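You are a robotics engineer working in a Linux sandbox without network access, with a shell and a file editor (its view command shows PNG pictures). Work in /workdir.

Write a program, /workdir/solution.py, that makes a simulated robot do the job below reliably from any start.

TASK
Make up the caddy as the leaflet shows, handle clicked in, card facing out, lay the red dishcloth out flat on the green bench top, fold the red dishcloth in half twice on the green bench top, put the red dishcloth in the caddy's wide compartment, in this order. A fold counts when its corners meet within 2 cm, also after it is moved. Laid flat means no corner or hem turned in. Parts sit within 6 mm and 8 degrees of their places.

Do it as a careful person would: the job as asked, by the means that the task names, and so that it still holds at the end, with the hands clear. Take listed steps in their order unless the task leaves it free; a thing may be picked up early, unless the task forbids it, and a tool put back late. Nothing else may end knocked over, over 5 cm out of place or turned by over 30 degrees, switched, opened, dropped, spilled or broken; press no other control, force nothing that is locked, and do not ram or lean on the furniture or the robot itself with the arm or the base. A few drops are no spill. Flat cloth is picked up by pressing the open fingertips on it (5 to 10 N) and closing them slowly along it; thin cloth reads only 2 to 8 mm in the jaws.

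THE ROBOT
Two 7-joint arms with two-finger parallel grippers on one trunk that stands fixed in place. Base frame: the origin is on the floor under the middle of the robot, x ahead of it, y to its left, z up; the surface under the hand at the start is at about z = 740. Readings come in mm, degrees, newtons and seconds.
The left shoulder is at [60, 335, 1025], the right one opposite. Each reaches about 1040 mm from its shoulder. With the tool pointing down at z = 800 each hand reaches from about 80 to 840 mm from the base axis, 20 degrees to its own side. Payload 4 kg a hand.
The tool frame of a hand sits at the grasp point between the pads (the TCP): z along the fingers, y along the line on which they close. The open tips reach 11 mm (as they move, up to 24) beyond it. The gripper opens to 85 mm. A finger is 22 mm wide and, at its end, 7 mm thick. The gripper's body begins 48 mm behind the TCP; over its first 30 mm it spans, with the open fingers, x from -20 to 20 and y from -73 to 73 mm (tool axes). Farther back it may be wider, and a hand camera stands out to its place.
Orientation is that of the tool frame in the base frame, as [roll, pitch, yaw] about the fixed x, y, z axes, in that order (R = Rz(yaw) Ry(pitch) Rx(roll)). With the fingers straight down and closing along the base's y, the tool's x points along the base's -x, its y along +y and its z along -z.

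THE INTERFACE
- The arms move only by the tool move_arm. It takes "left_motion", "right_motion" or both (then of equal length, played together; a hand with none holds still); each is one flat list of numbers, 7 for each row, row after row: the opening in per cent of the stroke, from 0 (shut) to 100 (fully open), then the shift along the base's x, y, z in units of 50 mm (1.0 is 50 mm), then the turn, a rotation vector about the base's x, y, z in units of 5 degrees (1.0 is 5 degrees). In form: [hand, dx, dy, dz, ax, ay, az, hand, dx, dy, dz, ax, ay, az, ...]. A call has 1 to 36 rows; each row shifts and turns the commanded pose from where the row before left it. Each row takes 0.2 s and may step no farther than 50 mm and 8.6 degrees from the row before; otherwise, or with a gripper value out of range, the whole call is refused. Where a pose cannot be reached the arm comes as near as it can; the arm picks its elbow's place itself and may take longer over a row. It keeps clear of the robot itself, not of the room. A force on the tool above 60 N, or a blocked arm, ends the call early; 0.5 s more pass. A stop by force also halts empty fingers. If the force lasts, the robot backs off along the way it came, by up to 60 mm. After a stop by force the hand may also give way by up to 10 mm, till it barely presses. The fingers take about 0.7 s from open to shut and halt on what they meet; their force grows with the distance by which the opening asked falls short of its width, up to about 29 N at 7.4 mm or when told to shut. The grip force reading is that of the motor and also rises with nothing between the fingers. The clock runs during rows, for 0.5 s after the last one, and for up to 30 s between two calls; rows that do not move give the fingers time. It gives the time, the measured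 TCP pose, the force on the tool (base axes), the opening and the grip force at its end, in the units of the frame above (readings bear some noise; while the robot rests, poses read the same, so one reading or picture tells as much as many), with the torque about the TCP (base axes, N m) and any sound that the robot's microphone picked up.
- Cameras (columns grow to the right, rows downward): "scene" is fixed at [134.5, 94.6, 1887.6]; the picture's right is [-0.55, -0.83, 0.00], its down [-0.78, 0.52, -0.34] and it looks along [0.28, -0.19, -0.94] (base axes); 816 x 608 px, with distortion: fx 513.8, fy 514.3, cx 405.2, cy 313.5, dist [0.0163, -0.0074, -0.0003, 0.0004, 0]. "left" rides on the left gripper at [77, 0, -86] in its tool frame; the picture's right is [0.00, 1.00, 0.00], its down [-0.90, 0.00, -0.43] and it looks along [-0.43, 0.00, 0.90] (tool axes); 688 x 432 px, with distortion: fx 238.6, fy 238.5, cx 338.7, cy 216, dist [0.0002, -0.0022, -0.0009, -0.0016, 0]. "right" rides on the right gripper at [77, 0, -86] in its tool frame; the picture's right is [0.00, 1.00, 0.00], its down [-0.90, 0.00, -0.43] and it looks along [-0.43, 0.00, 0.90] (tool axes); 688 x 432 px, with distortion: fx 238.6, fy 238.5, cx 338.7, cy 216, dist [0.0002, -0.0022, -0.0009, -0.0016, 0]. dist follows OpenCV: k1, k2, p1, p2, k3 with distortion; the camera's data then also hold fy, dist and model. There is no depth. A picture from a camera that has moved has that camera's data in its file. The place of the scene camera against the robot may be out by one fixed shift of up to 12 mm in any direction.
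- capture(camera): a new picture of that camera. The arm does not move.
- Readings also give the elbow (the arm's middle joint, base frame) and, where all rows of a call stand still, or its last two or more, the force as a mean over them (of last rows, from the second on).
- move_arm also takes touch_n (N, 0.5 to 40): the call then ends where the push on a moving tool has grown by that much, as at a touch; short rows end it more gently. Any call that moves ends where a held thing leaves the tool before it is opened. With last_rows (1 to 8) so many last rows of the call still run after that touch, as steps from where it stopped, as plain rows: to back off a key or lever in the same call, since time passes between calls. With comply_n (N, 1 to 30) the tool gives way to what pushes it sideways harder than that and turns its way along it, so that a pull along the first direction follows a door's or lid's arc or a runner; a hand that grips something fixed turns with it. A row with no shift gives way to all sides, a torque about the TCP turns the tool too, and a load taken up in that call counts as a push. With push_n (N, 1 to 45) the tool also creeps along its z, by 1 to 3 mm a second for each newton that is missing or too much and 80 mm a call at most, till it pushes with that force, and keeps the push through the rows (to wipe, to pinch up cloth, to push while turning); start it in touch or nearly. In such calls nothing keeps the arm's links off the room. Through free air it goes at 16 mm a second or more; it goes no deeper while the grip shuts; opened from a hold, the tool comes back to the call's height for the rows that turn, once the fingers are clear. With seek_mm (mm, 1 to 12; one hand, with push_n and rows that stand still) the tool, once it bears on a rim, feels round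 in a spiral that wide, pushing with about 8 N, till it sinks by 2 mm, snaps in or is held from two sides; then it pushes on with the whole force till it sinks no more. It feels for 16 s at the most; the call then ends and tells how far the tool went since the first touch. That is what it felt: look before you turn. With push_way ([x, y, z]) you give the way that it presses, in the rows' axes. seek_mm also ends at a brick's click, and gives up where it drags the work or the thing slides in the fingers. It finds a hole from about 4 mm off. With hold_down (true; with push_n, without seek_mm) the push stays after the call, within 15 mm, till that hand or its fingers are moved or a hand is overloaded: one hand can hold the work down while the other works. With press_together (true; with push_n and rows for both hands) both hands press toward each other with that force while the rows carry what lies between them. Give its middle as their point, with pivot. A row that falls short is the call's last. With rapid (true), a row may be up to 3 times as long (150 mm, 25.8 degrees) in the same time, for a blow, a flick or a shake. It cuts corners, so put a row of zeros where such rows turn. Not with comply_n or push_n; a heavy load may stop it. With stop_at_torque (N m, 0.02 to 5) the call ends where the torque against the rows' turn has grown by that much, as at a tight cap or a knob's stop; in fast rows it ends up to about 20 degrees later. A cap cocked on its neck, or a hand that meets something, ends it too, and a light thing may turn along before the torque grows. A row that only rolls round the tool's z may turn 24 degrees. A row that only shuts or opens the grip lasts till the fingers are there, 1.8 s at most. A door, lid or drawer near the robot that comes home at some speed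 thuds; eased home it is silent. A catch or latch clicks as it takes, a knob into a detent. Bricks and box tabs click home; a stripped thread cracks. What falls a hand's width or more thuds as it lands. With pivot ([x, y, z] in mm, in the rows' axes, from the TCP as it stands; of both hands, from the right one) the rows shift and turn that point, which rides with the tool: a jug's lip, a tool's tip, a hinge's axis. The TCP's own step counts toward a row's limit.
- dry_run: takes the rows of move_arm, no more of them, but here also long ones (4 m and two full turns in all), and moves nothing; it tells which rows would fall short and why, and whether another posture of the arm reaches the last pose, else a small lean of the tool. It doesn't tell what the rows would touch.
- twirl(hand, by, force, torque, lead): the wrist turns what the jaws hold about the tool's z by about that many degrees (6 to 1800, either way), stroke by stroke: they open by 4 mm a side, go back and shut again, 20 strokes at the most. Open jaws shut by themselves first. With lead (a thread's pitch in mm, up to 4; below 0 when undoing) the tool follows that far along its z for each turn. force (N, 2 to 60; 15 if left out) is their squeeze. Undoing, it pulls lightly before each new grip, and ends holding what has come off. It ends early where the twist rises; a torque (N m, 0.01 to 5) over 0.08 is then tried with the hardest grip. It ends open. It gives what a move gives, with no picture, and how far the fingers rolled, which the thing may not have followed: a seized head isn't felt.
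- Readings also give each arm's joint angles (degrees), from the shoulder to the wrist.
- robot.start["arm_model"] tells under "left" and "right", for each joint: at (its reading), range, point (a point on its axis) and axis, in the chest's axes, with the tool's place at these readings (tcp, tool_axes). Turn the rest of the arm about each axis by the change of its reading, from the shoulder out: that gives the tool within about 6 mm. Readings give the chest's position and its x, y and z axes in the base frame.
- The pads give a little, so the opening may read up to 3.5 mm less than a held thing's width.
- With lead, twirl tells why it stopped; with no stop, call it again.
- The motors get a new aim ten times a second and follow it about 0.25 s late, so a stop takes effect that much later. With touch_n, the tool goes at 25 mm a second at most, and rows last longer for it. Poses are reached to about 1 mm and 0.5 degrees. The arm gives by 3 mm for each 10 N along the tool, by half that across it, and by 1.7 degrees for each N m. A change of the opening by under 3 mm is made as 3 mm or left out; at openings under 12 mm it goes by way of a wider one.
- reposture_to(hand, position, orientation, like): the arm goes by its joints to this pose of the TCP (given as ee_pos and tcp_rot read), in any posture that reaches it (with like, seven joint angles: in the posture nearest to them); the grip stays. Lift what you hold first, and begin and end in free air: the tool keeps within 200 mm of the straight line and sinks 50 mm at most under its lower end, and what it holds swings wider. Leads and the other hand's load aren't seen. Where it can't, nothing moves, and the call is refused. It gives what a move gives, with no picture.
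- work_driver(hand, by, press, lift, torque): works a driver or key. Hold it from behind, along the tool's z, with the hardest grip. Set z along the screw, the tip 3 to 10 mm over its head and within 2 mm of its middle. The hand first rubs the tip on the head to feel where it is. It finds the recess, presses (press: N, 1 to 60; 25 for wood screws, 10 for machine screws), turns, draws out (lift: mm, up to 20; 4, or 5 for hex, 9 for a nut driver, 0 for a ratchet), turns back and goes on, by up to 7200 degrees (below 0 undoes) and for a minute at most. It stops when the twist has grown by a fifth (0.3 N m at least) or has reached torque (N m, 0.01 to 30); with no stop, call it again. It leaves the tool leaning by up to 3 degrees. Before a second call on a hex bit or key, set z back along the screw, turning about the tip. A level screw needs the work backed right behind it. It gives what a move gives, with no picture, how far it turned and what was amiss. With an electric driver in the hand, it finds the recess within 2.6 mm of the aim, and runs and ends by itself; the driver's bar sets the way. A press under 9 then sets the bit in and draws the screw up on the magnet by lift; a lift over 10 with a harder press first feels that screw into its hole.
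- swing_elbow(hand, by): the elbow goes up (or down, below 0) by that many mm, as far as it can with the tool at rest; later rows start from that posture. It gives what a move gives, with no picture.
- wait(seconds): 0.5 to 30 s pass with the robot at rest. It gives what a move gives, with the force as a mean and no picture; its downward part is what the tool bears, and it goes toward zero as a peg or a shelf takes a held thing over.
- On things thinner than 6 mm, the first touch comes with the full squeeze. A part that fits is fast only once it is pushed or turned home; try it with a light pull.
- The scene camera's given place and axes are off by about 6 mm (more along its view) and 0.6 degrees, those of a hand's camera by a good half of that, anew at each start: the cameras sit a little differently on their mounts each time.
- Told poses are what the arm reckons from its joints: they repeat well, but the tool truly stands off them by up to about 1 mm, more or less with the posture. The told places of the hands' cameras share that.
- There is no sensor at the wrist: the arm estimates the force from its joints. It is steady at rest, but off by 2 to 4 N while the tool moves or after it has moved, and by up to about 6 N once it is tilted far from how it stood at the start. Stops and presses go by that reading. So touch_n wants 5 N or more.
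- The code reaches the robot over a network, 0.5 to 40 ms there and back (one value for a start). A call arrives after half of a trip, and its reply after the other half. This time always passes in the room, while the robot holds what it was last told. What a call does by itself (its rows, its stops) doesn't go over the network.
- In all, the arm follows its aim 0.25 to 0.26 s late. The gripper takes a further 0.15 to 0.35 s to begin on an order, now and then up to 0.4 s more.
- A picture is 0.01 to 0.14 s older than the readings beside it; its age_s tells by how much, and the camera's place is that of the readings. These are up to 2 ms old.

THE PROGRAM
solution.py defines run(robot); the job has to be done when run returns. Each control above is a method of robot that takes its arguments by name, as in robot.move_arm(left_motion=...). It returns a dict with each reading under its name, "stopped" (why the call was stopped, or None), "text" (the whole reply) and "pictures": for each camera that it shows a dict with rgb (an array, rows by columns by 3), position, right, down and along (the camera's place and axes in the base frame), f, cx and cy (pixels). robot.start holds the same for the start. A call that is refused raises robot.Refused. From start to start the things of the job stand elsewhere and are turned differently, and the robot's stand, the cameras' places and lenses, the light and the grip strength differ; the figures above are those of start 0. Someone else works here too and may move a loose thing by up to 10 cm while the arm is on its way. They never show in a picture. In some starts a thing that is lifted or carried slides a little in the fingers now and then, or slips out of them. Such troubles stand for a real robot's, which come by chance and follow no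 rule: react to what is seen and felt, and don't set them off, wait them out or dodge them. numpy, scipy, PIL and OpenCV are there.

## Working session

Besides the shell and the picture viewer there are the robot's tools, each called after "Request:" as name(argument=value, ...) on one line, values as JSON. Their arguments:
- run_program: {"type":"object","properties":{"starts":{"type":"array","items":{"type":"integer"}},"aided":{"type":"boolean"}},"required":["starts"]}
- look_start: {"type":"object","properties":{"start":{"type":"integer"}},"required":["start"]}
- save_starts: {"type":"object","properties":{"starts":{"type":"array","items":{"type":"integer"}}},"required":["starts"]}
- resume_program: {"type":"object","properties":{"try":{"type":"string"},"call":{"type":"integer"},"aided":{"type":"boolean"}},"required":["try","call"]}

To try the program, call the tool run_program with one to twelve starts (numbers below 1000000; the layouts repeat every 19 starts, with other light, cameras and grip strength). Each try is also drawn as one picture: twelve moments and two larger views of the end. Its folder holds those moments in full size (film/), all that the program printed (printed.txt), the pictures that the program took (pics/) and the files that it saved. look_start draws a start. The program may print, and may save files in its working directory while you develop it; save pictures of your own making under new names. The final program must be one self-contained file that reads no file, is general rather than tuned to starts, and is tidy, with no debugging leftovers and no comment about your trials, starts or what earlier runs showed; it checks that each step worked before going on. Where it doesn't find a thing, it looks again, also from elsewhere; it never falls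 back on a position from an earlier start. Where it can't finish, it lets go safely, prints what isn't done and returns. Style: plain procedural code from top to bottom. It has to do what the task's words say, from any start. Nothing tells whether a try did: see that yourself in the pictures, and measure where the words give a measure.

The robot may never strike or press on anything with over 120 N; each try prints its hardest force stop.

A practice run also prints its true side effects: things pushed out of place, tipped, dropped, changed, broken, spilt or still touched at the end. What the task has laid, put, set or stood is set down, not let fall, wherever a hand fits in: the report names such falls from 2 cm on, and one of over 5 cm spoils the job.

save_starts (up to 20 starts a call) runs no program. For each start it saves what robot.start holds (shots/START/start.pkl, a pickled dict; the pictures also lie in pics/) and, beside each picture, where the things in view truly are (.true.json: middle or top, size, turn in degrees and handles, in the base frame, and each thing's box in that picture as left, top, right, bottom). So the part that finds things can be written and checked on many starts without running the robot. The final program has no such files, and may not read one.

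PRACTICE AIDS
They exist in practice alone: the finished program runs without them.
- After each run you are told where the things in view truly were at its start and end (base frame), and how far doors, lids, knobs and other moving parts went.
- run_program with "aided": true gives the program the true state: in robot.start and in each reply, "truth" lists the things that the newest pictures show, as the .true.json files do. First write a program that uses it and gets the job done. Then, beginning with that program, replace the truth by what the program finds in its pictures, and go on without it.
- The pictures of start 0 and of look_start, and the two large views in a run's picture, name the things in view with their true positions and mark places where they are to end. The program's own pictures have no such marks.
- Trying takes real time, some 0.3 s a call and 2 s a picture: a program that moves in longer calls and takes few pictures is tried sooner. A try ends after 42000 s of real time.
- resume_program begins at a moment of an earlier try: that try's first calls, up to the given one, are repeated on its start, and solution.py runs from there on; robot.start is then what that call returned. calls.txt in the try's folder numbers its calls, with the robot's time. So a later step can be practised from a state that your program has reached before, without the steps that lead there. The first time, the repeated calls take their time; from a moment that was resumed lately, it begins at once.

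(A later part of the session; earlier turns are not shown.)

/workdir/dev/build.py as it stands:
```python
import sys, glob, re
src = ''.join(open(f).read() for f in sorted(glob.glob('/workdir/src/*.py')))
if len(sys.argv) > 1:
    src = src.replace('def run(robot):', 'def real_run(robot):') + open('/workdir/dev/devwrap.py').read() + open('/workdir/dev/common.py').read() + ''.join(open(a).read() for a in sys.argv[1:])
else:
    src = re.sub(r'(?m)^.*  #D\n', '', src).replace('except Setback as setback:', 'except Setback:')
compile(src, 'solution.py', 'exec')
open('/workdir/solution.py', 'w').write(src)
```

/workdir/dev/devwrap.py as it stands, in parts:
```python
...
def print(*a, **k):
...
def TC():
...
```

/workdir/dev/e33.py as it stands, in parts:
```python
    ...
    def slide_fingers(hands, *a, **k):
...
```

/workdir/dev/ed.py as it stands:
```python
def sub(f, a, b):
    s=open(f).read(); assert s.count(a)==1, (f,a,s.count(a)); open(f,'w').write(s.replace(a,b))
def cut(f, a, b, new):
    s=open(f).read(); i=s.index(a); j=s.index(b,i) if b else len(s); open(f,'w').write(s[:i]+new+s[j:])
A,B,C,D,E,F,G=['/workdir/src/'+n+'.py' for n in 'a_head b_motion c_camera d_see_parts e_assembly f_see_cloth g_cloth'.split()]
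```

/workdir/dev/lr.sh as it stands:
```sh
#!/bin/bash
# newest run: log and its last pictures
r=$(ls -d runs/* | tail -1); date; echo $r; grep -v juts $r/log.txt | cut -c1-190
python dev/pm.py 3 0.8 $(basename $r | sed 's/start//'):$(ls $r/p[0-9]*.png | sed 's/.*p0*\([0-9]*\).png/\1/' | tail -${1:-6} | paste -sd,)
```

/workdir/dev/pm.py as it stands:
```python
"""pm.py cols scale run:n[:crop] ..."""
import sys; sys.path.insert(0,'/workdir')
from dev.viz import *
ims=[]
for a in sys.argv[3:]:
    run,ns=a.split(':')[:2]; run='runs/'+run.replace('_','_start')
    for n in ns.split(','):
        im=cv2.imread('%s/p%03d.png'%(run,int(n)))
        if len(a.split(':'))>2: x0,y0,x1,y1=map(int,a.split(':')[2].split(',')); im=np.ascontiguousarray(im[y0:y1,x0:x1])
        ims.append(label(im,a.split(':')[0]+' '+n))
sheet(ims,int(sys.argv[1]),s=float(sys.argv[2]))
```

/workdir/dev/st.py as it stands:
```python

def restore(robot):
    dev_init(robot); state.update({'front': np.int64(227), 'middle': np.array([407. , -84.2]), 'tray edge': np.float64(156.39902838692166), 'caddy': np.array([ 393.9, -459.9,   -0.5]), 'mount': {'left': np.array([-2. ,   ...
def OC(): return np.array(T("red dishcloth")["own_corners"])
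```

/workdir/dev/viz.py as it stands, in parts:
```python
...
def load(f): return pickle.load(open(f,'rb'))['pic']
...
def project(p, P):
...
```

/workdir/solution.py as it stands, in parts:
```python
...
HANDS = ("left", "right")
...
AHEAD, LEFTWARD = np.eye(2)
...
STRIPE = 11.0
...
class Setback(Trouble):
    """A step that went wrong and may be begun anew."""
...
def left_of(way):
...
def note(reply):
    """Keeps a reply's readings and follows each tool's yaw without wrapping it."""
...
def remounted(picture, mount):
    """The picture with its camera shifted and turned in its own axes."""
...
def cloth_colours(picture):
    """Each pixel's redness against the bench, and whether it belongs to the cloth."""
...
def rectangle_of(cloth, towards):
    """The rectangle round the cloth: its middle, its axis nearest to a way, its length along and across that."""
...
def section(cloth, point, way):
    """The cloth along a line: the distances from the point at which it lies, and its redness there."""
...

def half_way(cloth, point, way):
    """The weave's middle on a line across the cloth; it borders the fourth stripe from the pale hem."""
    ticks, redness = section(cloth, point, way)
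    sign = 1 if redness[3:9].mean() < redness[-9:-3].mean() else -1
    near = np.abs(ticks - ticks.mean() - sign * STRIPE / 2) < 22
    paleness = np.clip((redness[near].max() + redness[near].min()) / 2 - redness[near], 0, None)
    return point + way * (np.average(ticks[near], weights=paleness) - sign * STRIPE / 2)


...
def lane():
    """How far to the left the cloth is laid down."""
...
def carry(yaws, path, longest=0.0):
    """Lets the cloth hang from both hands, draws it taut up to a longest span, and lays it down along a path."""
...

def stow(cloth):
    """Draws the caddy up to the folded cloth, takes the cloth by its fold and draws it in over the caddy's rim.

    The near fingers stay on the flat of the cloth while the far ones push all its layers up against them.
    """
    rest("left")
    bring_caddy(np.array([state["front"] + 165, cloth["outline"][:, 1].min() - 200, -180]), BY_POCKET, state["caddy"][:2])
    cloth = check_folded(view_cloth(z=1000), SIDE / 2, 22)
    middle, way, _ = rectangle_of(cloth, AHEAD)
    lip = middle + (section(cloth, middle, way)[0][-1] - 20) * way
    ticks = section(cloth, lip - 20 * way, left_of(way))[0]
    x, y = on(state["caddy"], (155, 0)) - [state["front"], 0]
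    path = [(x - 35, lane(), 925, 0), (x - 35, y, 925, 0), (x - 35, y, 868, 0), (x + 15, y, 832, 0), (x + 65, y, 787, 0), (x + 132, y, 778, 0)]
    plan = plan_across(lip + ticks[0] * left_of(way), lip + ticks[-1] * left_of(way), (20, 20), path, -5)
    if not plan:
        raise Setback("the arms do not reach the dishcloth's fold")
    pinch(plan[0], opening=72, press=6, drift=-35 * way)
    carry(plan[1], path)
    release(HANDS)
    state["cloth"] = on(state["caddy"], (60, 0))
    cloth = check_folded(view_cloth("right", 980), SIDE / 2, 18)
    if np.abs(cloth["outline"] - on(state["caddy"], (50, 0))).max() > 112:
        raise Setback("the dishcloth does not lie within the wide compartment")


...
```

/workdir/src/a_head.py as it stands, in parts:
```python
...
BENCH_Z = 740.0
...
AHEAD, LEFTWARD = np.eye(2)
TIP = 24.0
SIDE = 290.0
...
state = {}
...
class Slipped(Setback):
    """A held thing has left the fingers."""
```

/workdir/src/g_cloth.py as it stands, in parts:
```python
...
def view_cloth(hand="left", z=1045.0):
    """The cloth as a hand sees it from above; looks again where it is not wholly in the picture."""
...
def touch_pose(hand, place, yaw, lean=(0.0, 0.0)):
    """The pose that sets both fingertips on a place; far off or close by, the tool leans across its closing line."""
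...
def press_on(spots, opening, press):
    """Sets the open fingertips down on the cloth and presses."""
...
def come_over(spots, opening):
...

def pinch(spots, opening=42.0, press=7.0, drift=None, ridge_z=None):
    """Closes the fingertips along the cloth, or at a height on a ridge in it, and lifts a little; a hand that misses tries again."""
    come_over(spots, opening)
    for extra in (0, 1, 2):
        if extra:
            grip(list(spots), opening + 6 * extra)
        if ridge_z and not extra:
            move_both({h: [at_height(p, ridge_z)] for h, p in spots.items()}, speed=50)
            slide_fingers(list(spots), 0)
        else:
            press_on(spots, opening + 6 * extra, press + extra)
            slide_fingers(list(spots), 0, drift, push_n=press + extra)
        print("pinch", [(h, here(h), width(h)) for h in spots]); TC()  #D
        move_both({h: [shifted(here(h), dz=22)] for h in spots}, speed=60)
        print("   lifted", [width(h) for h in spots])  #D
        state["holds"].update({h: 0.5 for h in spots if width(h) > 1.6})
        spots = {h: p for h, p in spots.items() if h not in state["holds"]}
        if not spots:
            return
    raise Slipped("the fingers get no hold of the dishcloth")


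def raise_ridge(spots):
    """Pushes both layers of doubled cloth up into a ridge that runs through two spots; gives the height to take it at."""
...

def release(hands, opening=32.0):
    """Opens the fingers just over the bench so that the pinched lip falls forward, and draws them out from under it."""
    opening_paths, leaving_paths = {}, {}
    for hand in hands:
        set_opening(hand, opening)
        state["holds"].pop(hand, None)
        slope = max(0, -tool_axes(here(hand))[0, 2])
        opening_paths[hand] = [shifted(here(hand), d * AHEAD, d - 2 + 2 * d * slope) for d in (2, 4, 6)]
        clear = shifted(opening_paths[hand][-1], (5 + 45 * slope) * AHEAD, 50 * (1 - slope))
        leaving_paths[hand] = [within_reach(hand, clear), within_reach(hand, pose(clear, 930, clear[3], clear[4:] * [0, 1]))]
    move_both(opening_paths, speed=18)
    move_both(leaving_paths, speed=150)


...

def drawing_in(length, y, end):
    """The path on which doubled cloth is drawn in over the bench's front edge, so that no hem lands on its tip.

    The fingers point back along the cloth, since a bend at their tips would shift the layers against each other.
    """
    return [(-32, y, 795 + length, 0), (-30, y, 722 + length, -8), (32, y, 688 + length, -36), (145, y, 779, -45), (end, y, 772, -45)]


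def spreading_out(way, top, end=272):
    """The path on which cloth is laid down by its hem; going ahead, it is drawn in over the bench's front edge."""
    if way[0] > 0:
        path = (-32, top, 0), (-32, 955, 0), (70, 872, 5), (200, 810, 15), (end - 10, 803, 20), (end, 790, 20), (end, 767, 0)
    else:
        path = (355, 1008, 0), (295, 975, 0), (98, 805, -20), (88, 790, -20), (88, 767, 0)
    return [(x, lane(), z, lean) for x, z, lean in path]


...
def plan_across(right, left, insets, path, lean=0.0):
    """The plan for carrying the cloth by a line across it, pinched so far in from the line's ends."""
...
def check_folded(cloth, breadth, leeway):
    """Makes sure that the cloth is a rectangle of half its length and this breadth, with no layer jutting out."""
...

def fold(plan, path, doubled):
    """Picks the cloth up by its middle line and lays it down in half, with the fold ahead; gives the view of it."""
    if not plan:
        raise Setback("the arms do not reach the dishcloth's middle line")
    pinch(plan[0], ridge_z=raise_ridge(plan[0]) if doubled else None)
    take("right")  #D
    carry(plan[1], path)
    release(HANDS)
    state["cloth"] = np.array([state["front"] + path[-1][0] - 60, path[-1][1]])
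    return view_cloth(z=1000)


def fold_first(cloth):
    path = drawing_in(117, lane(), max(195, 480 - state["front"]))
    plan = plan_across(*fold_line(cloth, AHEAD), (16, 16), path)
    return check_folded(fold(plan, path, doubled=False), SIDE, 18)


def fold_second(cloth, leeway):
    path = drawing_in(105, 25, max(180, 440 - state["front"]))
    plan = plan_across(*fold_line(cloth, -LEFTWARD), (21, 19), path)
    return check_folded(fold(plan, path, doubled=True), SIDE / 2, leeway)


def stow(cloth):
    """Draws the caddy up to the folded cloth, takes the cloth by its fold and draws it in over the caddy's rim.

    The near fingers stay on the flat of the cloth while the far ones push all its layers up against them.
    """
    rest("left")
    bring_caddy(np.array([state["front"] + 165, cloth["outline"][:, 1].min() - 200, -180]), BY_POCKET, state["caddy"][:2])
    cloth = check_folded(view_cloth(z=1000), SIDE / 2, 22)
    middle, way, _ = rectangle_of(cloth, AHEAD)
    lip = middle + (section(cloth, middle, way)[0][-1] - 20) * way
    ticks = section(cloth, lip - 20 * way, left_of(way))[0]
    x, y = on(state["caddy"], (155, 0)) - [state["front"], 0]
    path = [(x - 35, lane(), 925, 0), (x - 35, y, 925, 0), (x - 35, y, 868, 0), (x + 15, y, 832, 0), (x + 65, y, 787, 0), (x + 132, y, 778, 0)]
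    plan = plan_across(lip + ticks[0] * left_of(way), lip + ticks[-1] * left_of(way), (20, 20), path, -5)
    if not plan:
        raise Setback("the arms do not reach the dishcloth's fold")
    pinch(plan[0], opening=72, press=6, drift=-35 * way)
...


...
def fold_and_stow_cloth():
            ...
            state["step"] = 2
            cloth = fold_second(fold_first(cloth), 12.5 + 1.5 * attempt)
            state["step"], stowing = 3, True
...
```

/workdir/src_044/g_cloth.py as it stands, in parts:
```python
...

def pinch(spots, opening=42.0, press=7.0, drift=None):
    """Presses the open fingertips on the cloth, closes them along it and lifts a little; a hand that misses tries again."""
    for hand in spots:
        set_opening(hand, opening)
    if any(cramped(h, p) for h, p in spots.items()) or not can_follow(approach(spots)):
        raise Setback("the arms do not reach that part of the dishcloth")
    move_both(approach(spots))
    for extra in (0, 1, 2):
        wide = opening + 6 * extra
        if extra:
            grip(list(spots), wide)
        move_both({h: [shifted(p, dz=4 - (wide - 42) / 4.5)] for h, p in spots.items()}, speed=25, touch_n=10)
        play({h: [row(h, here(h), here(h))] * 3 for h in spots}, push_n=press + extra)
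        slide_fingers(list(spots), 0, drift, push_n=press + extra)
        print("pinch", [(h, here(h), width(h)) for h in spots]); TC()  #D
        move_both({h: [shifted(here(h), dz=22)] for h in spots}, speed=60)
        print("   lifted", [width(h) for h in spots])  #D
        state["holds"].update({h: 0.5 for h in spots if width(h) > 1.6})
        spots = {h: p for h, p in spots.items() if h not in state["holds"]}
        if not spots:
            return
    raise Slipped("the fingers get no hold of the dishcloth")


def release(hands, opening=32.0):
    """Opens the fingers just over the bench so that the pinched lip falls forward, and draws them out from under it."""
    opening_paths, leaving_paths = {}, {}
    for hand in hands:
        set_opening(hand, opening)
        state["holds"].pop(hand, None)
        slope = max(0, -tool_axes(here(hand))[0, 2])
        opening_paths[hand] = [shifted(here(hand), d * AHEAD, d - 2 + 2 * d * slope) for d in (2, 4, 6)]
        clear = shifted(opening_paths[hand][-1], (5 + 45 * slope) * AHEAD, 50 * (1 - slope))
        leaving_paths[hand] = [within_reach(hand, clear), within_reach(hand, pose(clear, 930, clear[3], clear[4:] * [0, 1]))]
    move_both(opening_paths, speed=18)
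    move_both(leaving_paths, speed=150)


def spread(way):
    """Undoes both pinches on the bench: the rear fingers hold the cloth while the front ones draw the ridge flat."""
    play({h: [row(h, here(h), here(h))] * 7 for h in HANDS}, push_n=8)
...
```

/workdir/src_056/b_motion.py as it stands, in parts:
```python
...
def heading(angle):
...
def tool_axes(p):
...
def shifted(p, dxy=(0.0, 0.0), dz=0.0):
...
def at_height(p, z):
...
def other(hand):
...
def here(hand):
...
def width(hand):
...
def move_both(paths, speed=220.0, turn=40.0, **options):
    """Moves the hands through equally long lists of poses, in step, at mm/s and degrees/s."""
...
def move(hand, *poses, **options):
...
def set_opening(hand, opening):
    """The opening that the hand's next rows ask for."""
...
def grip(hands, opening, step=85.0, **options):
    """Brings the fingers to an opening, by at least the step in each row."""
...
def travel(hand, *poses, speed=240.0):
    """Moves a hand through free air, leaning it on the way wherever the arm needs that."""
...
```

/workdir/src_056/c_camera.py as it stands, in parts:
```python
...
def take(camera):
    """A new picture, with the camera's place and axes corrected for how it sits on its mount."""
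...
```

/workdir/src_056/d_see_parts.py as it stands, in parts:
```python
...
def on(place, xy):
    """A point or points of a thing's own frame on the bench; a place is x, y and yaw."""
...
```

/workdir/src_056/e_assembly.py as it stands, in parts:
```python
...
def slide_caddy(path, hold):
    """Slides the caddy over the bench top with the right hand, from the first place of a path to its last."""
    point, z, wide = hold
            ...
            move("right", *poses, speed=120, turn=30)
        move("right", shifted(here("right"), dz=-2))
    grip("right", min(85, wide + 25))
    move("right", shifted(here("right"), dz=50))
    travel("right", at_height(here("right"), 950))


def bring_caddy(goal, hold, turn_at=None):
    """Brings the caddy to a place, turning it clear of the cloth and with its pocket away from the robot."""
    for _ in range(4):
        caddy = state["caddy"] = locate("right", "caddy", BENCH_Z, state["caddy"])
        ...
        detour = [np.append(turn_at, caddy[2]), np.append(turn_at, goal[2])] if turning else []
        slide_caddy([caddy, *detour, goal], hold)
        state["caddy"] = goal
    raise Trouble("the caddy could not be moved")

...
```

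```bash
cd /workdir; cat dev/e33.py; cat > /tmp/ed1.py <<'E'
import sys; sys.path.insert(0,'/workdir/dev')
from ed import *
sub(E, '''    """Slides the caddy over the bench top with the right hand, from the first place of a path to its last."""''',
 '''    """Slides the caddy over the bench top with the right hand along a path; gives the place where the hand left it."""''')
sub(E, '''        move("right", shifted(here("right"), dz=-2))
    grip("right", min(85, wide + 25))
    move("right", shifted(here("right"), dz=50))
    travel("right", at_height(here("right"), 950))
''', '''        move("right", shifted(here("right"), dz=-2))
    held = here("right")[[0, 1, 3]] - [0, 0, turn]
    grip("right", min(85, wide + 25))
    move("right", shifted(here("right"), dz=50))
    travel("right", at_height(here("right"), 950))
    return np.append(on(held, np.negative(point)), held[2])
''')
sub(E, '''        slide_caddy([caddy, *detour, goal], hold)
        state["caddy"] = goal
''', '''        state["caddy"] = slide_caddy([caddy, *detour, goal], hold)
''')
sub(E, '''turning it clear of the cloth and with its pocket away from the robot."""
    for _ in range(4):''', '''turning it clear of the cloth and with its pocket away from the robot."""
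    for _ in range(5):''')
cut(G, 'def pinch(spots', 'def release(', '''def pinch(spots, opening=42.0, press=7.0, drift=None):
    """Presses the fingertips on the cloth, closes them along it and lifts a little; a hand that misses tries again."""
    come_over(spots, opening)
    for extra in (0, 1, 2):
        if extra:
            grip(list(spots), opening + 6 * extra)
        press_on(spots, opening + 6 * extra, press + extra)
        slide_fingers(list(spots), 0, drift, push_n=press + extra)
        print("pinch", [(h, here(h), width(h)) for h in spots]); TC()  #D
        move_both({h: [shifted(here(h), dz=22)] for h in spots}, speed=60)
        print("   lifted", [width(h) for h in spots])  #D
        state["holds"].update({h: 0.5 for h in spots if width(h) > 1.6})
        spots = {h: p for h, p in spots.items() if h not in state["holds"]}
        if not spots:
            return
    raise Slipped("the fingers get no hold of the dishcloth")


def pinch_doubled(spots):
    """Takes both layers of doubled cloth by a line across it.

    The far hand pinches near the closed edge, where the layers cannot part, and lifts them into a tent for the near hand.
    """
    far, near = spots["left"], spots["right"]
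    pinch({"left": touch_pose("left", far[:2] + 18 * tool_axes(far)[:2, 2], far[3], 0.4 * far[4:])}, 68, 6)
    move("left", shifted(far, dz=45), speed=60)
    come_over({"right": shifted(near, dz=34)}, 66)
    for height in (34, 24):
        set_opening("right", 66)
        move("right", shifted(near, dz=height + 10), shifted(near, dz=height), speed=30)
        take("right"); TC()  #D
        slide_fingers(["right"], 0)
        print("tent", width("left"), width("right"))  #D
        if width("right") > 3.2:
            state["holds"]["right"] = 0.5
            return
    raise Slipped("the fingers get no hold of both layers of the dishcloth")


''')
cut(G, 'def drawing_in(', 'def spreading_out(', '''def drawing_in(length, y, end, lean=-45.0):
    """The path on which doubled cloth is drawn in over the bench's front edge, so that no hem lands on its tip.

    The fingers point back along the cloth, since a bend at their tips shifts the layers against each other.
    """
    low = BENCH_Z + 15 + TIP * heading(lean)[0]
    return [(-32, y, 795 + length, 0), (-30, y, 722 + length, -8), (32, y, 688 + length, 0.8 * lean),
            (145, y, low + 7, lean), (end, y, low, lean)]


''')
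sub(G, 'def fold(plan, path, doubled):', 'def fold(plan, path, pick):')
sub(G, '    pinch(plan[0], ridge_z=raise_ridge(plan[0]) if doubled else None)\n', '    pick(plan[0])\n')
sub(G, 'fold(plan, path, doubled=False)', 'fold(plan, path, pinch)')
sub(G, '''    path = drawing_in(105, 25, max(180, 440 - state["front"]))
    plan = plan_across(*fold_line(cloth, -LEFTWARD), (21, 19), path)
    return check_folded(fold(plan, path, doubled=True), SIDE / 2, leeway)''', '''    path = drawing_in(105, 30, max(180, 440 - state["front"]), -32)
    plan = plan_across(*fold_line(cloth, -LEFTWARD), (24, 42), path)
    return check_folded(fold(plan, path, pinch_doubled), SIDE / 2, leeway)''')
sub(G, '(x + 65, y, 787, 0), (x + 132, y, 778, 0)]', '(x + 65, y, 787, 4), (x + 127, y, 778, 12)]')
sub(G, '12.5 + 1.5 * attempt', '15 + attempt')
E
python /tmp/ed1.py; cat > dev/e39.py <<'E'
def dev_main(robot):
    global fold_line
    restore(robot)
    inner = fold_line
    def fold_line(c, w): return [p + SHIFT * LEFTWARD for p in inner(c, w)]
    cloth = view_cloth(z=1000); TC()
    stow(fold_second(cloth, 30))
SHIFT = 3.0
E
python dev/build.py dev/st.py dev/e39.py
```

```text
def side_look():
    c = OC(); x = c[:, 0].mean() + 135; y = c[:, 1].mean() + 145
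    set_opening("left", 85)
    go_to("left", pose([x, y + 30], 800, 270, (0, -40))); take("left")
    move("left", shifted(here("left"), dz=120))
def dev_main(robot):
    global fold_line, slide_fingers
    restore(robot)
    inner = fold_line
    fold_line = lambda cloth, way: [p + SHIFT * LEFTWARD for p in inner(cloth, way)]
    cloth = fold_second(view_cloth(z=1000), 30)
    side_look()
    inner2 = slide_fingers
    def slide_fingers(hands, *a, **k):
        take("left"); inner2(hands, *a, **k); take("left"); take("right")
    stow(cloth); print("DONE"); TC()
SHIFT = -3
```

Request:
resume_program(try="runs/044_start58", call=251, aided=true)

```text
start 58: the program ran to its end; ended at 581 s after 56 calls; force stops 0; side effects: none; picture: runs/065_start58/film.png
truly, at the start (base frame, mm): teal caddy middle [415.0, -329.0, 760.0], turned -100.0 degrees; white caddy insert middle [430.0, 270.0, 771.0], turned 0.0 degrees; dish gel bottle middle [329.0, 342.0, 810.0], turned -90.0 degrees; scouring powder tub middle [330.0, 270.0, 796.0], turned -90.0 degrees; pot brush middle [330.0, 198.0, 790.0], turned -90.0 degrees; combo price card middle [262.0, 320.0, 773.0], turned -90.0 degrees; green scouring pad middle [262.0, 208.0, 771.0], turned -90.0 degrees; teal caddy handle middle [495.0, 271.0, 811.0], turned 0.0 degrees; red dishcloth middle [467.0, 36.0, 757.0], its own corners [[432.0, 108.0, 742.0], [371.0, -2.0, 750.0], [437.0, -30.0, 765.0], [591.0, 84.0, 741.0]], 32% lying open; green bench top top [620.0, -35.0, 740.0], turned 90.0 degrees; caddy's wide compartment top [395.0, -377.0, 744.0], turned -100.0 degrees; caddy parts tray middle [380.0, 270.0, 755.0], turned -90.0 degrees; caddy leaflet middle [739.0, -46.0, 873.0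], turned -105.0 degrees
truly, at the end (base frame, mm): teal caddy middle [389.0, -257.0, 760.0], turned -179.0 degrees; white caddy insert middle [498.0, -243.0, 769.0], turned -179.0 degrees; dish gel bottle middle [503.0, -177.0, 808.0], turned -179.0 degrees; scouring powder tub middle [505.0, -242.0, 794.0], turned -179.0 degrees; pot brush middle [506.0, -308.0, 788.0], turned 180.0 degrees; combo price card middle [336.0, -137.0, 779.0], turned -179.0 degrees; green scouring pad middle [341.0, -366.0, 777.0], turned -179.0 degrees; teal caddy handle middle [447.0, -245.0, 809.0], turned -179.0 degrees; red dishcloth middle [339.0, -248.0, 749.0], its own corners [[288.0, -334.0, 750.0], [267.0, -312.0, 745.0], [266.0, -312.0, 747.0], [285.0, -332.0, 749.0]], 27% lying open; green bench top top [620.0, -35.0, 740.0], turned 90.0 degrees; caddy's wide compartment top [339.0, -246.0, 744.0], turned -179.0 degrees; caddy parts tray middle [379.0, 270.0, 755.0], turned -90.0 degrees; yellow t-shirt middle [748.0, 360.0, 772.0], its own corners (two of the hem, then the upper outer ends) [[669.0, 355.0, 741.0], [741.0, 363.0, 741.0], [797.0, 261.0, 741.0], [693.0, 437.0, 741.0]], the middle of its top edge [832.0, 337.0, 745.0], 20% lying open
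EXC    ~~~~^^^^^^^^^^^^^^^^^^^^^^^^
  File "solution.py", line 1592, in stow
    cloth = check_folded(view_cloth("right", 980), SIDE / 2, 18)
  File "solution.py", line 1544, in check_folded
    raise Setback("the dishcloth's corners do not meet")
<run_path>.Setback: the dishcloth's corners do not meet
```

```bash
cd /workdir; bash dev/lr.sh 9
```

```text
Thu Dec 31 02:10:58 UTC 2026
runs/065_start58
[2 460.9]    see: area 0.53 whole ['0:4/f2', '0:144/f2', '2:142/f7', '2:0/f6'] open 0.52
[2 460.9]       cloth 336,137,7 336,-158,3 337,-164,1 335,131,3 d [295, 6, 295, 7, 301, 289] open 0.52
[8 471.8] pinch [('left', array([437.6, -13.3, 766.8, 177.8,  -7.4,   0.1]), 5.5)]
[8 471.8]       cloth 363,126,8 358,-145,3 360,-151,1 360,121,3 d [271, 6, 272, 7, 277, 266] open 0.43
[9 472.7]    lifted [5.1]
[14 481.6]       cloth 356,110,7 359,-131,3 361,-137,1 354,105,3 d [241, 6, 242, 6, 247, 236] open 0.37
[15 485.7] tent 5.1 12.7
[18 491.5] hangs [(array([194.2,  76.3, 900.1, 270.2,  -4.3, -15.8]), 4.8), (array([195. , -16.8, 899.4, 270. ,  -0. ,  15.9]), 9.1)]
[18 491.5]       cloth 175,-41,30 191,-27,20 184,-23,12 177,-44,29 d [23, 11, 27, 3, 27, 23] open 0.07
[19 494.8] laid [(array([440.7,  76.7, 775.1, 270.2, -31.8, -16.2]), 4.8), (array([440. , -15.8, 776.2, 270.1, -32.1,  15.9]), 10.1)]
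[19 494.8]       cloth 321,-45,8 314,-30,1 307,-26,2 323,-46,6 d [17, 8, 25, 3, 24, 19] open 0.25
[24 506.0]    see: area 0.29 whole ['1:200/f4', '2:150/f11', '3:137/f10'] open 0.28
[24 506.0] FOLDED [157. 167.] 1.15 jut 13.8
[24 506.0]       cloth 323,-44,8 315,-29,1 308,-26,2 324,-45,6 d [18, 7, 25, 2, 24, 19] open 0.28
[27 513.6] spot caddy [ 393.3 -459.4   -0.6] 0.69 [ 1.3  0.3 -0.6]
[30 521.5] caddy grip 72.0 [ 0.2 -1.1 -2.4 -0.1 -0.3  0. ]
[38 539.9] spot caddy [ 391.9 -246.  -179.4] 0.69 [ 3.  -0.7 -0.4]
[41 546.7]    see: area 0.29 whole ['1:200/f5', '2:149/f11', '3:137/f11'] open 0.28
[41 546.7] FOLDED [157. 167.] 1.15 jut 12.9
[41 546.7]       cloth 323,-44,8 315,-29,1 308,-26,2 324,-45,6 d [18, 7, 25, 2, 24, 19] open 0.28
[47 560.5] pinch [('left', array([410.7,  92.1, 766.9, 269.9,  -4.8,  -5.2]), 6.8), ('right', array([408.9, -21.7, 768.2,  89.9,  -5. ,   5.1]), 8.4)]
[47 560.5]       cloth 324,-49,7 314,-32,1 307,-29,2 324,-48,6 d [20, 7, 25, 1, 26, 19] open 0.22
[48 561.4]    lifted [6.8, 6.8]
[50 565.0] hangs [(array([201.6,  43.2, 924.4, 269.7,  -0.1,  -5.3]), 6.8), (array([202.1, -70.8, 924.1,  90. ,  -0. ,   4.9]), 6.8)]
[50 565.0]       cloth 199,-99,81 221,-76,56 210,-73,55 199,-92,75 d [40, 11, 29, 9, 38, 33] open 0.07
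[51 569.7] laid [(array([ 363.7, -191.2,  777.7,  270. ,   11.8,   -4.9]), 6.8), (array([ 364.8, -304.2,  778.2,   89.8,    3. ,    5.1]), 6.8)]
[51 569.7]       cloth 288,-334,9 265,-310,5 264,-311,7 284,-330,9 d [33, 2, 27, 5, 33, 27] open 0.21
[56 580.8]    see: area 0.28 whole ['1:205/f7', '0:121/f18'] open 0.27
[56 580.8] FOLDED [150.5 170.5] 1.12 jut 15.3
[56 580.8]       cloth 288,-334,10 267,-312,5 266,-312,7 285,-332,9 d [30, 2, 27, 3, 31, 27] open 0.27
[56 580.8] Traceback (most recent call last):
  File "solution.py", line 1698, in run
    try: dev_main(_Proxy(robot))
         ~~~~~~~~^^^^^^^^^^^^^^^
  File "solution.py", line 1726, in dev_main
    stow(fold_second(cloth, 30))
    ~~~~^^^^^^^^^^^^^^^^^^^^^^^^
  File "solution.py", line 1592, in stow
    cloth = check_folded(view_cloth("right", 980), SIDE / 2, 18)
  File "solution.py", line 1544, in check_folded
    raise Setback("the dishcloth's corners do not meet")
<run_path>.Setback: the dishcloth's corners do not meet
```

View /workdir/pics/a.png

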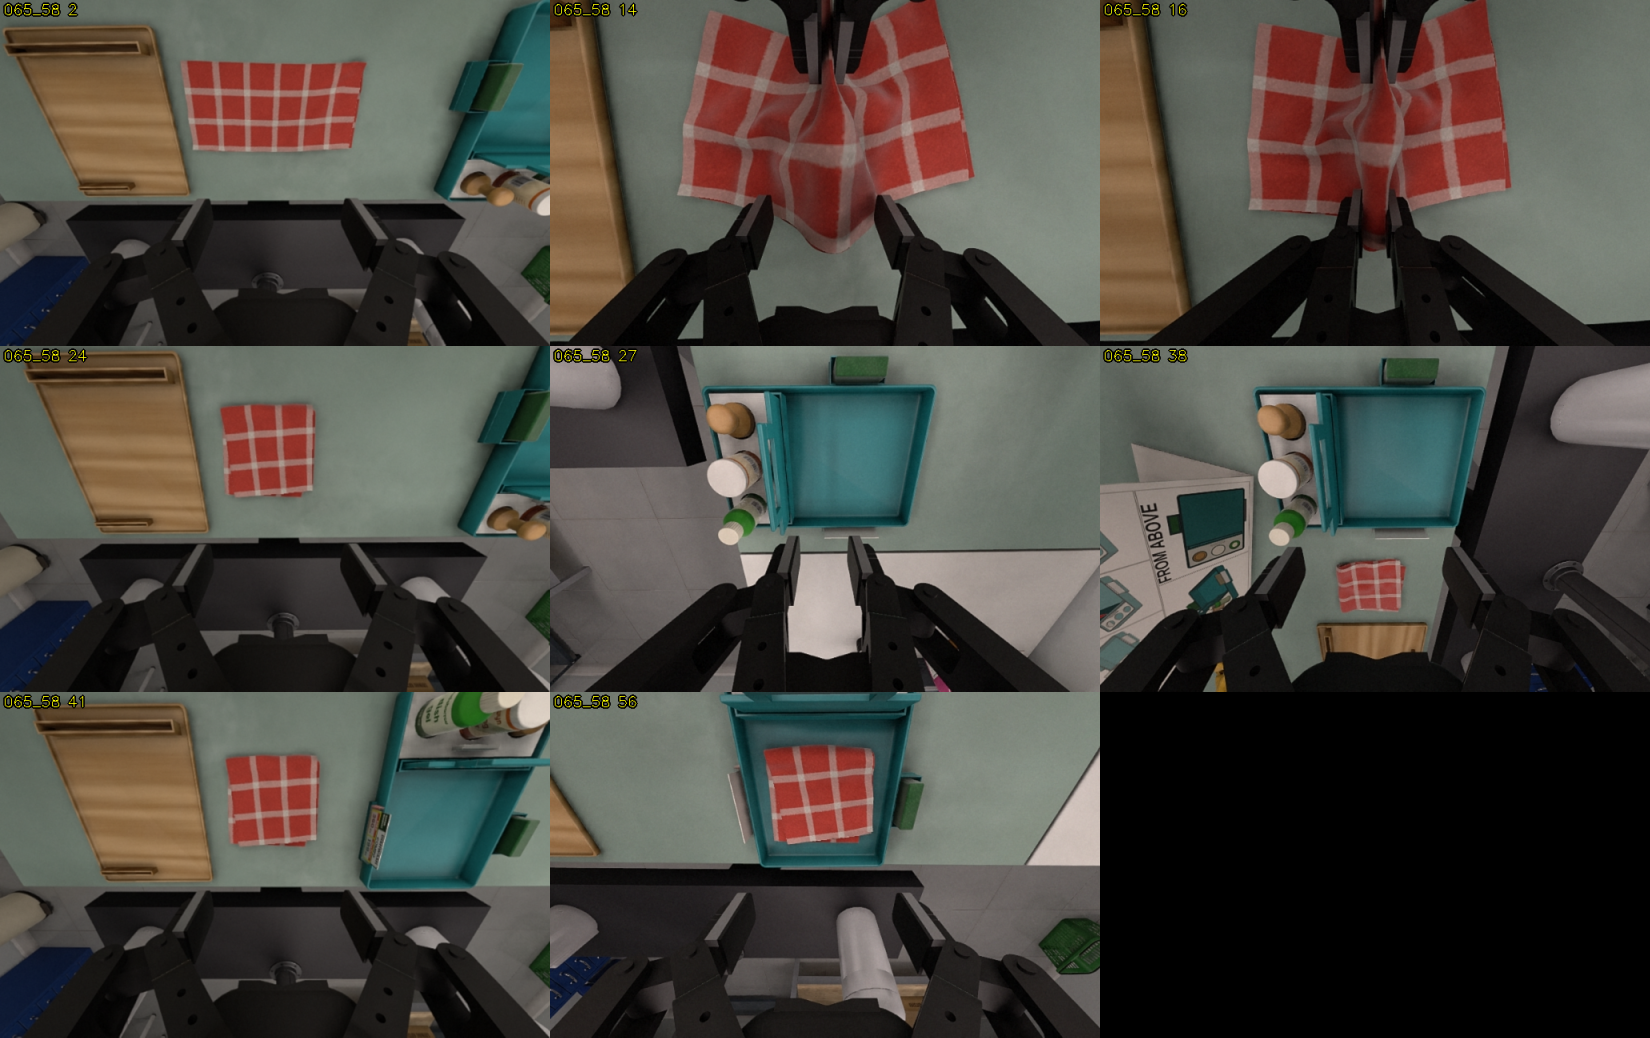

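```bash
cd /workdir; python dev/pm.py 2 2.6 064_58:16,18:190,40,490,340 065_58:14,16:190,40,490,340
```

```text
(no output)
```

View /workdir/pics/a.png

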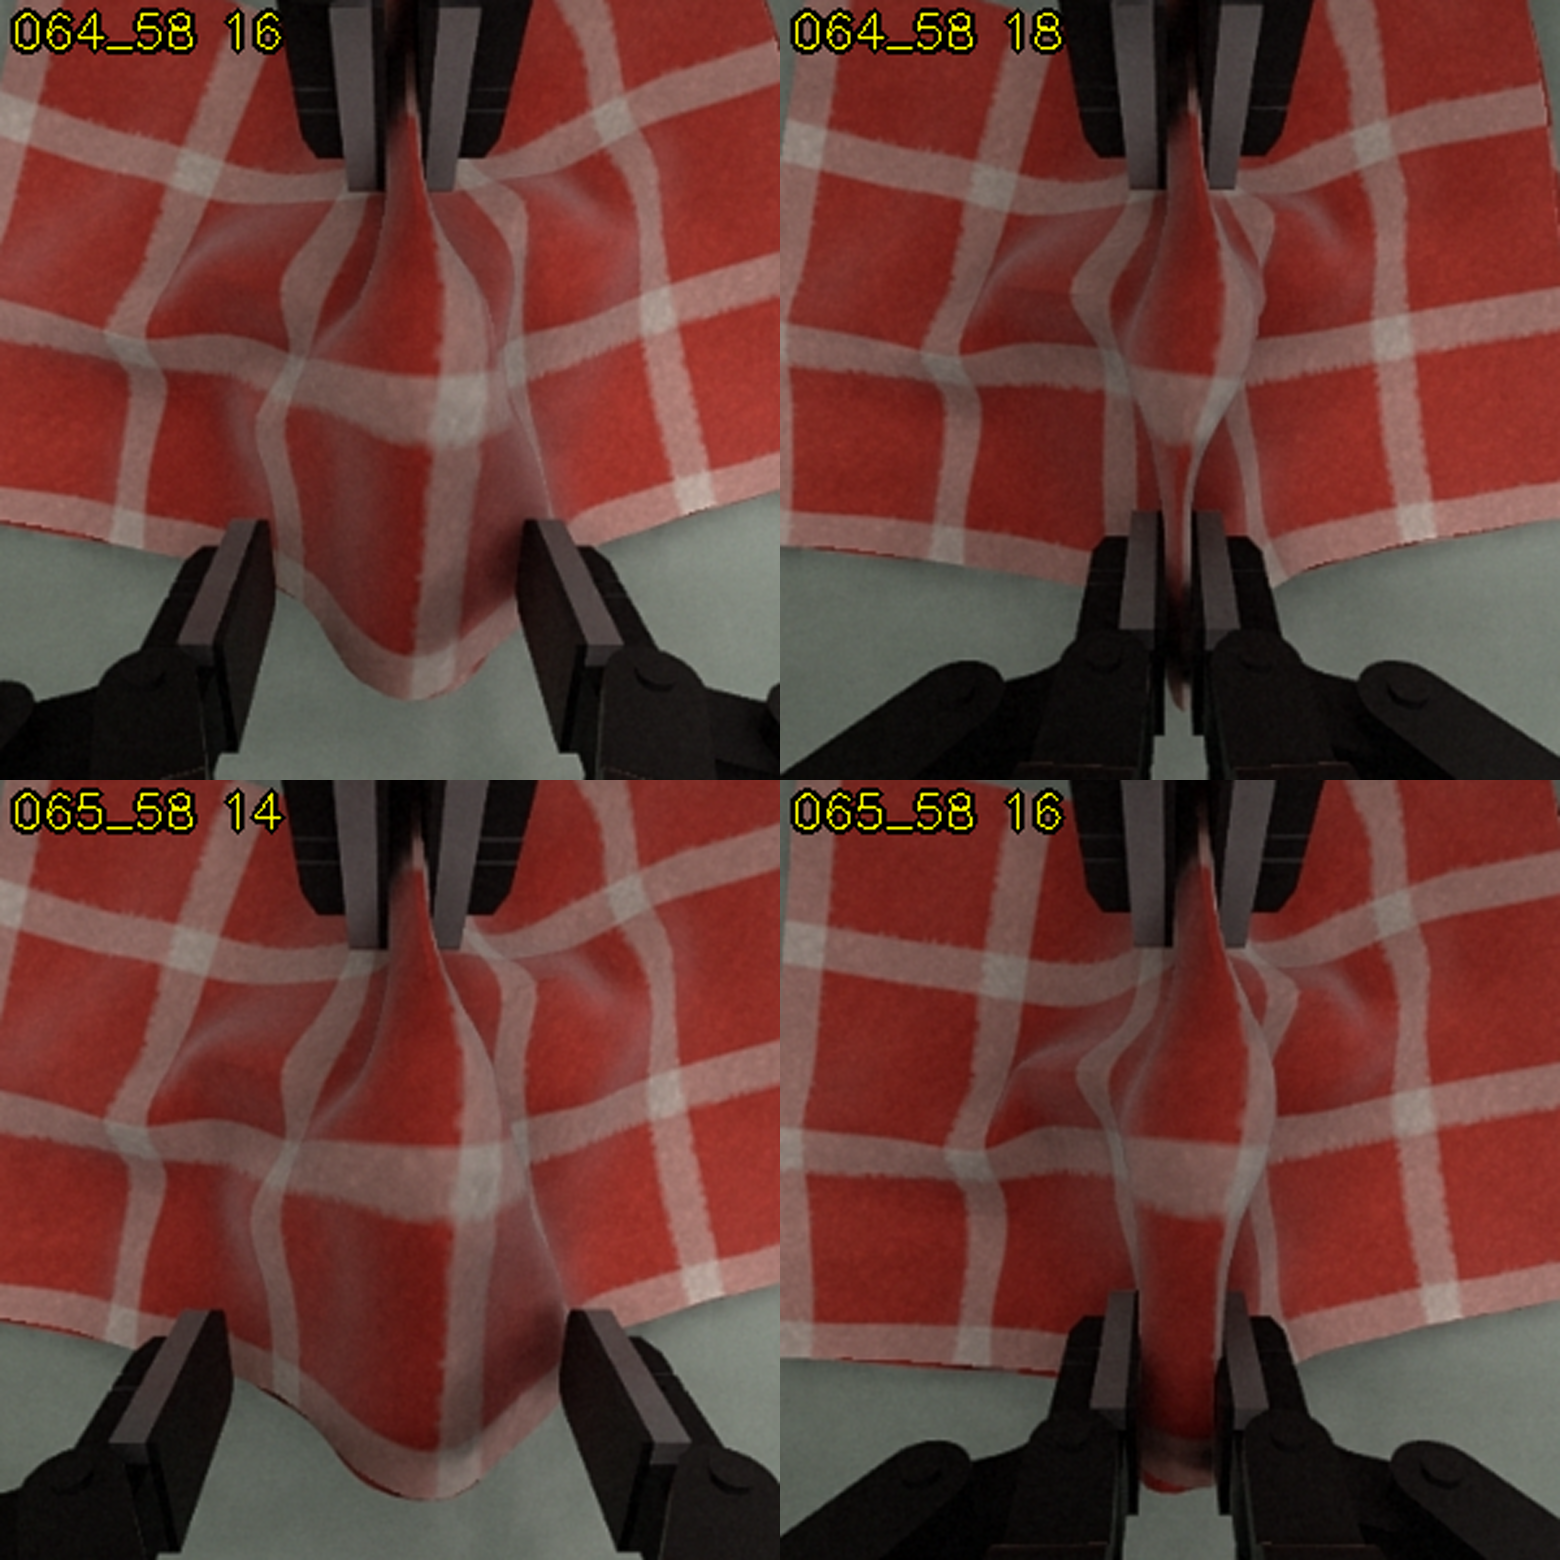

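```bash
cd /workdir; cat > /tmp/ed2.py <<'E'
import sys; sys.path.insert(0,'/workdir/dev')
from ed import *
cut(F, 'def half_way(', 'def fold_line(', '''def from_pale_hem(cloth, point, way):
    """The way along a line across the cloth, or its opposite, whichever leads away from the pale hem."""
    redness = section(cloth, point, way)[1]
    return way if redness[3:9].mean() < redness[-9:-3].mean() else -way


def half_way(cloth, point, way):
    """The weave's middle on a line across the cloth; the fourth stripe from the pale hem begins there."""
    way = from_pale_hem(cloth, point, way)
    ticks, redness = section(cloth, point, way)
    near = np.abs(ticks - ticks.mean() - STRIPE / 2) < 22
    paleness = np.clip((redness[near].max() + redness[near].min()) / 2 - redness[near], 0, None)
    return point + way * (np.average(ticks[near], weights=paleness) - STRIPE / 2)


def ridge_offset(picture, p, way):
    """The step from the jaws at a pose to the weave's middle on the ridge between them; the way leads from the pale hem."""
    ticks = np.arange(-27.0, 28)
    points = p[:3] + np.arange(-6, 18, 2)[:, None, None] * tool_axes(p)[:, 0] + ticks[:, None] * np.append(way, 0)
    pixels = project(picture, points).astype(np.float32)
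    redness = np.percentile(cv2.remap(cloth_colours(picture)[0], pixels[..., 0], pixels[..., 1], cv2.INTER_LINEAR), 60, 0)
    fall = np.convolve(redness, [-1] * 7 + [0] + [1] * 7, "valid")
    return way * ticks[7:-7][np.argmax(fall * np.exp(-(ticks[7:-7] / 25) ** 2))]


''')
cut(G, 'def pinch_doubled(', 'def release(', '''def pinch_doubled(spots, way):
    """Takes both layers of doubled cloth by its middle line; the way leads across that line from the pale hem.

    The far hand pinches near the closed edge, where the layers cannot part, and lifts them into a tent for the near hand.
    """
    far, near = spots["left"], shifted(spots["right"], dz=35)
    pinch({"left": touch_pose("left", far[:2] + 18 * tool_axes(far)[:2, 2], far[3], 0.4 * far[4:])}, 68, 6)
    move("left", shifted(far, dz=45), speed=60)
    come_over({"right": near}, 66)
    for _ in range(4):
        move("right", near, speed=50)
        offset = ridge_offset(take("right"), here("right"), way)
        near = shifted(near, 1.4 * offset)
        move("right", near, speed=50)
        take("right"); TC()  #D
        slide_fingers(["right"], 0)
        print("tent", offset, width("left"), width("right"))  #D
        if 3.2 < width("right") < 8:
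            state["holds"]["right"] = 0.5
            return
        near = shifted(near, dz=-8 * (width("right") < 8))
        grip("right", 50)
    raise Slipped("the fingers get no hold of both layers of the dishcloth")


''')
cut(G, 'def fold(plan', 'def stow(', '''def fold(yaws, path):
    """Lays cloth that is held by its middle line down in half, with the fold ahead; gives the view of it."""
    take("right")  #D
    carry(yaws, path)
    release(HANDS)
    state["cloth"] = np.array([state["front"] + path[-1][0] - 60, path[-1][1]])
    return view_cloth(z=1000)


def plan_fold(cloth, way, insets, path):
    plan = plan_across(*fold_line(cloth, way), insets, path)
    if not plan:
        raise Setback("the arms do not reach the dishcloth's middle line")
    return plan


def fold_first(cloth):
    path = drawing_in(117, lane(), max(195, 480 - state["front"]))
    spots, yaws = plan_fold(cloth, AHEAD, (16, 16), path)
    pinch(spots)
    return check_folded(fold(yaws, path), SIDE, 18)


def fold_second(cloth, leeway):
    path = drawing_in(105, 30, max(180, 440 - state["front"]), -32)
    spots, yaws = plan_fold(cloth, -LEFTWARD, (23, 46), path)
    middle, way, _ = rectangle_of(cloth, LEFTWARD)
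    pinch_doubled(spots, from_pale_hem(cloth, middle + 25 * left_of(way), way))
    return check_folded(fold(yaws, path), SIDE / 2, leeway)


''')
sub(G, '(x + 65, y, 787, 4), (x + 127, y, 778, 12)]', '(x + 65, y, 787, 0), (x + 132, y, 778, 0)]')
E
python /tmp/ed2.py; cat dev/viz.py | head -40; python dev/build.py dev/st.py dev/e39.py; cat > /tmp/t1.py <<'E'
import sys, pickle, os; sys.path.insert(0,'/workdir'); os.chdir('/tmp')
import solution as S, numpy as np, cv2
def recs(d):
    f=open(d+'/rec.pkl','rb'); o=[]
    while True:
        try: o.append(pickle.load(f))
        except EOFError: return o
S.state.update(mount={'right': np.array([-1.1,  3.4,  3.6, -0.1, -0.2,  0.1])})
for d,ns in (('/workdir/runs/064_start58',(14,16,18)),('/workdir/runs/065_start58',(14,16))):
    R=recs(d)
    for n in ns:
        r=R[n-1]; S.note([q for q in R[:n] if 'right_ee_pos' in q][-1])
        p=dict(r['pic']); p['rgb']=cv2.imread(d+'/p%03d.png'%n)[:,:,::-1]; p['position']=np.array(p['position'],float); p['axes']=np.stack([p[k] for k in ('right','down','along')],1)
        p=S.remounted(p,S.state['mount']['right'])
        print(d[-11:],n,S.here('right'),S.ridge_offset(p,S.here('right'),-S.LEFTWARD))
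E
python /tmp/t1.py
```

```text
import cv2, numpy as np, pickle, glob
def load(f): return pickle.load(open(f,'rb'))['pic']
def bgr(p): return np.ascontiguousarray(p['rgb'][:,:,::-1])
def sheet(ims, cols, out='pics/a.png', s=1.0):
    ims=[cv2.resize(i,None,fx=s,fy=s,interpolation=cv2.INTER_AREA if s<1 else cv2.INTER_CUBIC) if s!=1 else i for i in ims]
    H=max(i.shape[0] for i in ims); W=max(i.shape[1] for i in ims)
    rows=(len(ims)+cols-1)//cols
    o=np.zeros((rows*H,cols*W,3),np.uint8)
    for k,i in enumerate(ims): o[k//cols*H:k//cols*H+i.shape[0],k%cols*W:k%cols*W+i.shape[1]]=i
    cv2.imwrite(out,o)
def project(p, P):
    d = np.asarray(P, float) - p['position']
    z = d @ p['along']; x = d @ p['right'] / z; y = d @ p['down'] / z
    k1, k2, p1, p2, k3 = p['dist']; r2 = x*x + y*y; g = 1 + k1*r2 + k2*r2*r2
    return np.stack([p['cx'] + p['f']*(x*g + 2*p1*x*y + p2*(r2 + 2*x*x)), p['cy'] + p['fy']*(y*g + p1*(r2 + 2*y*y) + 2*p2*x*y)], -1)
def ortho(p, c, half, z=741, res=1.0, yaw=0):
    """x up, y left"""
    t = np.arange(half, -half, -res); X, Y = np.meshgrid(t, t, indexing='ij')
    a = np.radians(yaw); X, Y = X*np.cos(a) - Y*np.sin(a), X*np.sin(a) + Y*np.cos(a)
    uv = project(p, np.stack([X + c[0], Y + c[1], np.full_like(X, z)], -1)).astype(np.float32)
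    return cv2.remap(bgr(p), uv[..., 0], uv[..., 1], cv2.INTER_CUBIC)
def recs(run):
    o = []
    with open(run + '/rec.pkl', 'rb') as f:
        while True:
            try: r = pickle.load(f)
            except EOFError: break
            if 'pic' in r: r['file'] = run + '/p%03d.png' % r['n']
            o.append(r)
    return o
def pic(r):
    p = dict(r['pic']); p['rgb'] = np.ascontiguousarray(cv2.imread(r['file'])[:, :, ::-1]); p['position']=np.array(p['position'],float); p['free rows']=245; p['axes']=np.stack([p[k] for k in ('right','down','along')],1); return p
def shots(run): return [r for r in recs(run) if 'pic' in r]
def tr(r, name): return next((t for t in r.get('truth', []) if t['name'] == name), None)
def label(im, s): cv2.putText(im, s, (4, 18), 0, .6, (0, 0, 0), 3); cv2.putText(im, s, (4, 18), 0, .6, (0, 255, 255), 1); return im
def lib():
    g = {}; exec(''.join(open(f).read() for f in sorted(glob.glob('/workdir/src/*.py'))), g)
    import types; m = types.ModuleType('m'); m.__dict__.update(g); return m
def planar(p, O, A, B, ra, rb, res=0.25, grid=10):
    """image on the plane O + a A + b B; a to the right, b up"""
064_start58 14 [349.6 -13.7 827.4 178.3  18.3  -0.6] [-0. -1.]
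064_start58 16 [347.1 -11.7 802.8 178.1  18.7  -0.6] [-0. -3.]
064_start58 18 [346.9 -10.8 802.7 177.8  18.7  -0.7] [-0. -4.]
065_start58 14 [346.6  -8.7 798.  177.9  18.9  -0.8] [-0. -7.]
065_start58 16 [346.4  -7.6 798.1 177.9  18.9  -0.8] [-0. -7.]
```

Request:
resume_program(try="runs/044_start58", call=251, aided=true)

```text
start 58: the program ran to its end; ended at 506 s after 26 calls; force stops 0; side effects: none; picture: runs/066_start58/film.png
truly, at the start (base frame, mm): teal caddy middle [415.0, -329.0, 760.0], turned -100.0 degrees; white caddy insert middle [430.0, 270.0, 771.0], turned 0.0 degrees; dish gel bottle middle [329.0, 342.0, 810.0], turned -90.0 degrees; scouring powder tub middle [330.0, 270.0, 796.0], turned -90.0 degrees; pot brush middle [330.0, 198.0, 790.0], turned -90.0 degrees; combo price card middle [262.0, 320.0, 773.0], turned -90.0 degrees; green scouring pad middle [262.0, 208.0, 771.0], turned -90.0 degrees; teal caddy handle middle [495.0, 271.0, 811.0], turned 0.0 degrees; red dishcloth middle [467.0, 36.0, 757.0], its own corners [[432.0, 108.0, 742.0], [371.0, -2.0, 750.0], [437.0, -30.0, 765.0], [591.0, 84.0, 741.0]], 32% lying open; green bench top top [620.0, -35.0, 740.0], turned 90.0 degrees; caddy's wide compartment top [395.0, -377.0, 744.0], turned -100.0 degrees; caddy parts tray middle [380.0, 270.0, 755.0], turned -90.0 degrees; caddy leaflet middle [739.0, -46.0, 873.0], turned -105.0 degrees
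truly, at the end (base frame, mm): teal caddy middle [392.0, -448.0, 760.0], turned 0.0 degrees; white caddy insert middle [284.0, -460.0, 769.0], turned 0.0 degrees; dish gel bottle middle [277.0, -525.0, 808.0], turned 0.0 degrees; scouring powder tub middle [277.0, -461.0, 794.0], turned 0.0 degrees; pot brush middle [277.0, -395.0, 788.0], turned -1.0 degrees; combo price card middle [443.0, -569.0, 779.0], turned 0.0 degrees; green scouring pad middle [443.0, -340.0, 777.0], turned -1.0 degrees; teal caddy handle middle [334.0, -459.0, 809.0], turned 0.0 degrees; red dishcloth middle [381.0, 43.0, 745.0], its own corners [[322.0, -34.0, 747.0], [302.0, -10.0, 741.0], [290.0, -5.0, 741.0], [321.0, -34.0, 746.0]], 28% lying open; green bench top top [620.0, -35.0, 740.0], turned 90.0 degrees; caddy's wide compartment top [442.0, -460.0, 744.0], turned 0.0 degrees; caddy parts tray middle [379.0, 270.0, 755.0], turned -90.0 degrees; caddy leaflet middle [740.0, -46.0, 873.0], turned -105.0 degrees
EXC        ~~~~~~~~~~~^^^^^^^^^^^
  File "solution.py", line 1596, in fold_second
    return check_folded(fold(yaws, path), SIDE / 2, leeway)
  File "solution.py", line 1564, in check_folded
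    raise Setback("the dishcloth's corners do not meet")
<run_path>.Setback: the dishcloth's corners do not meet
```

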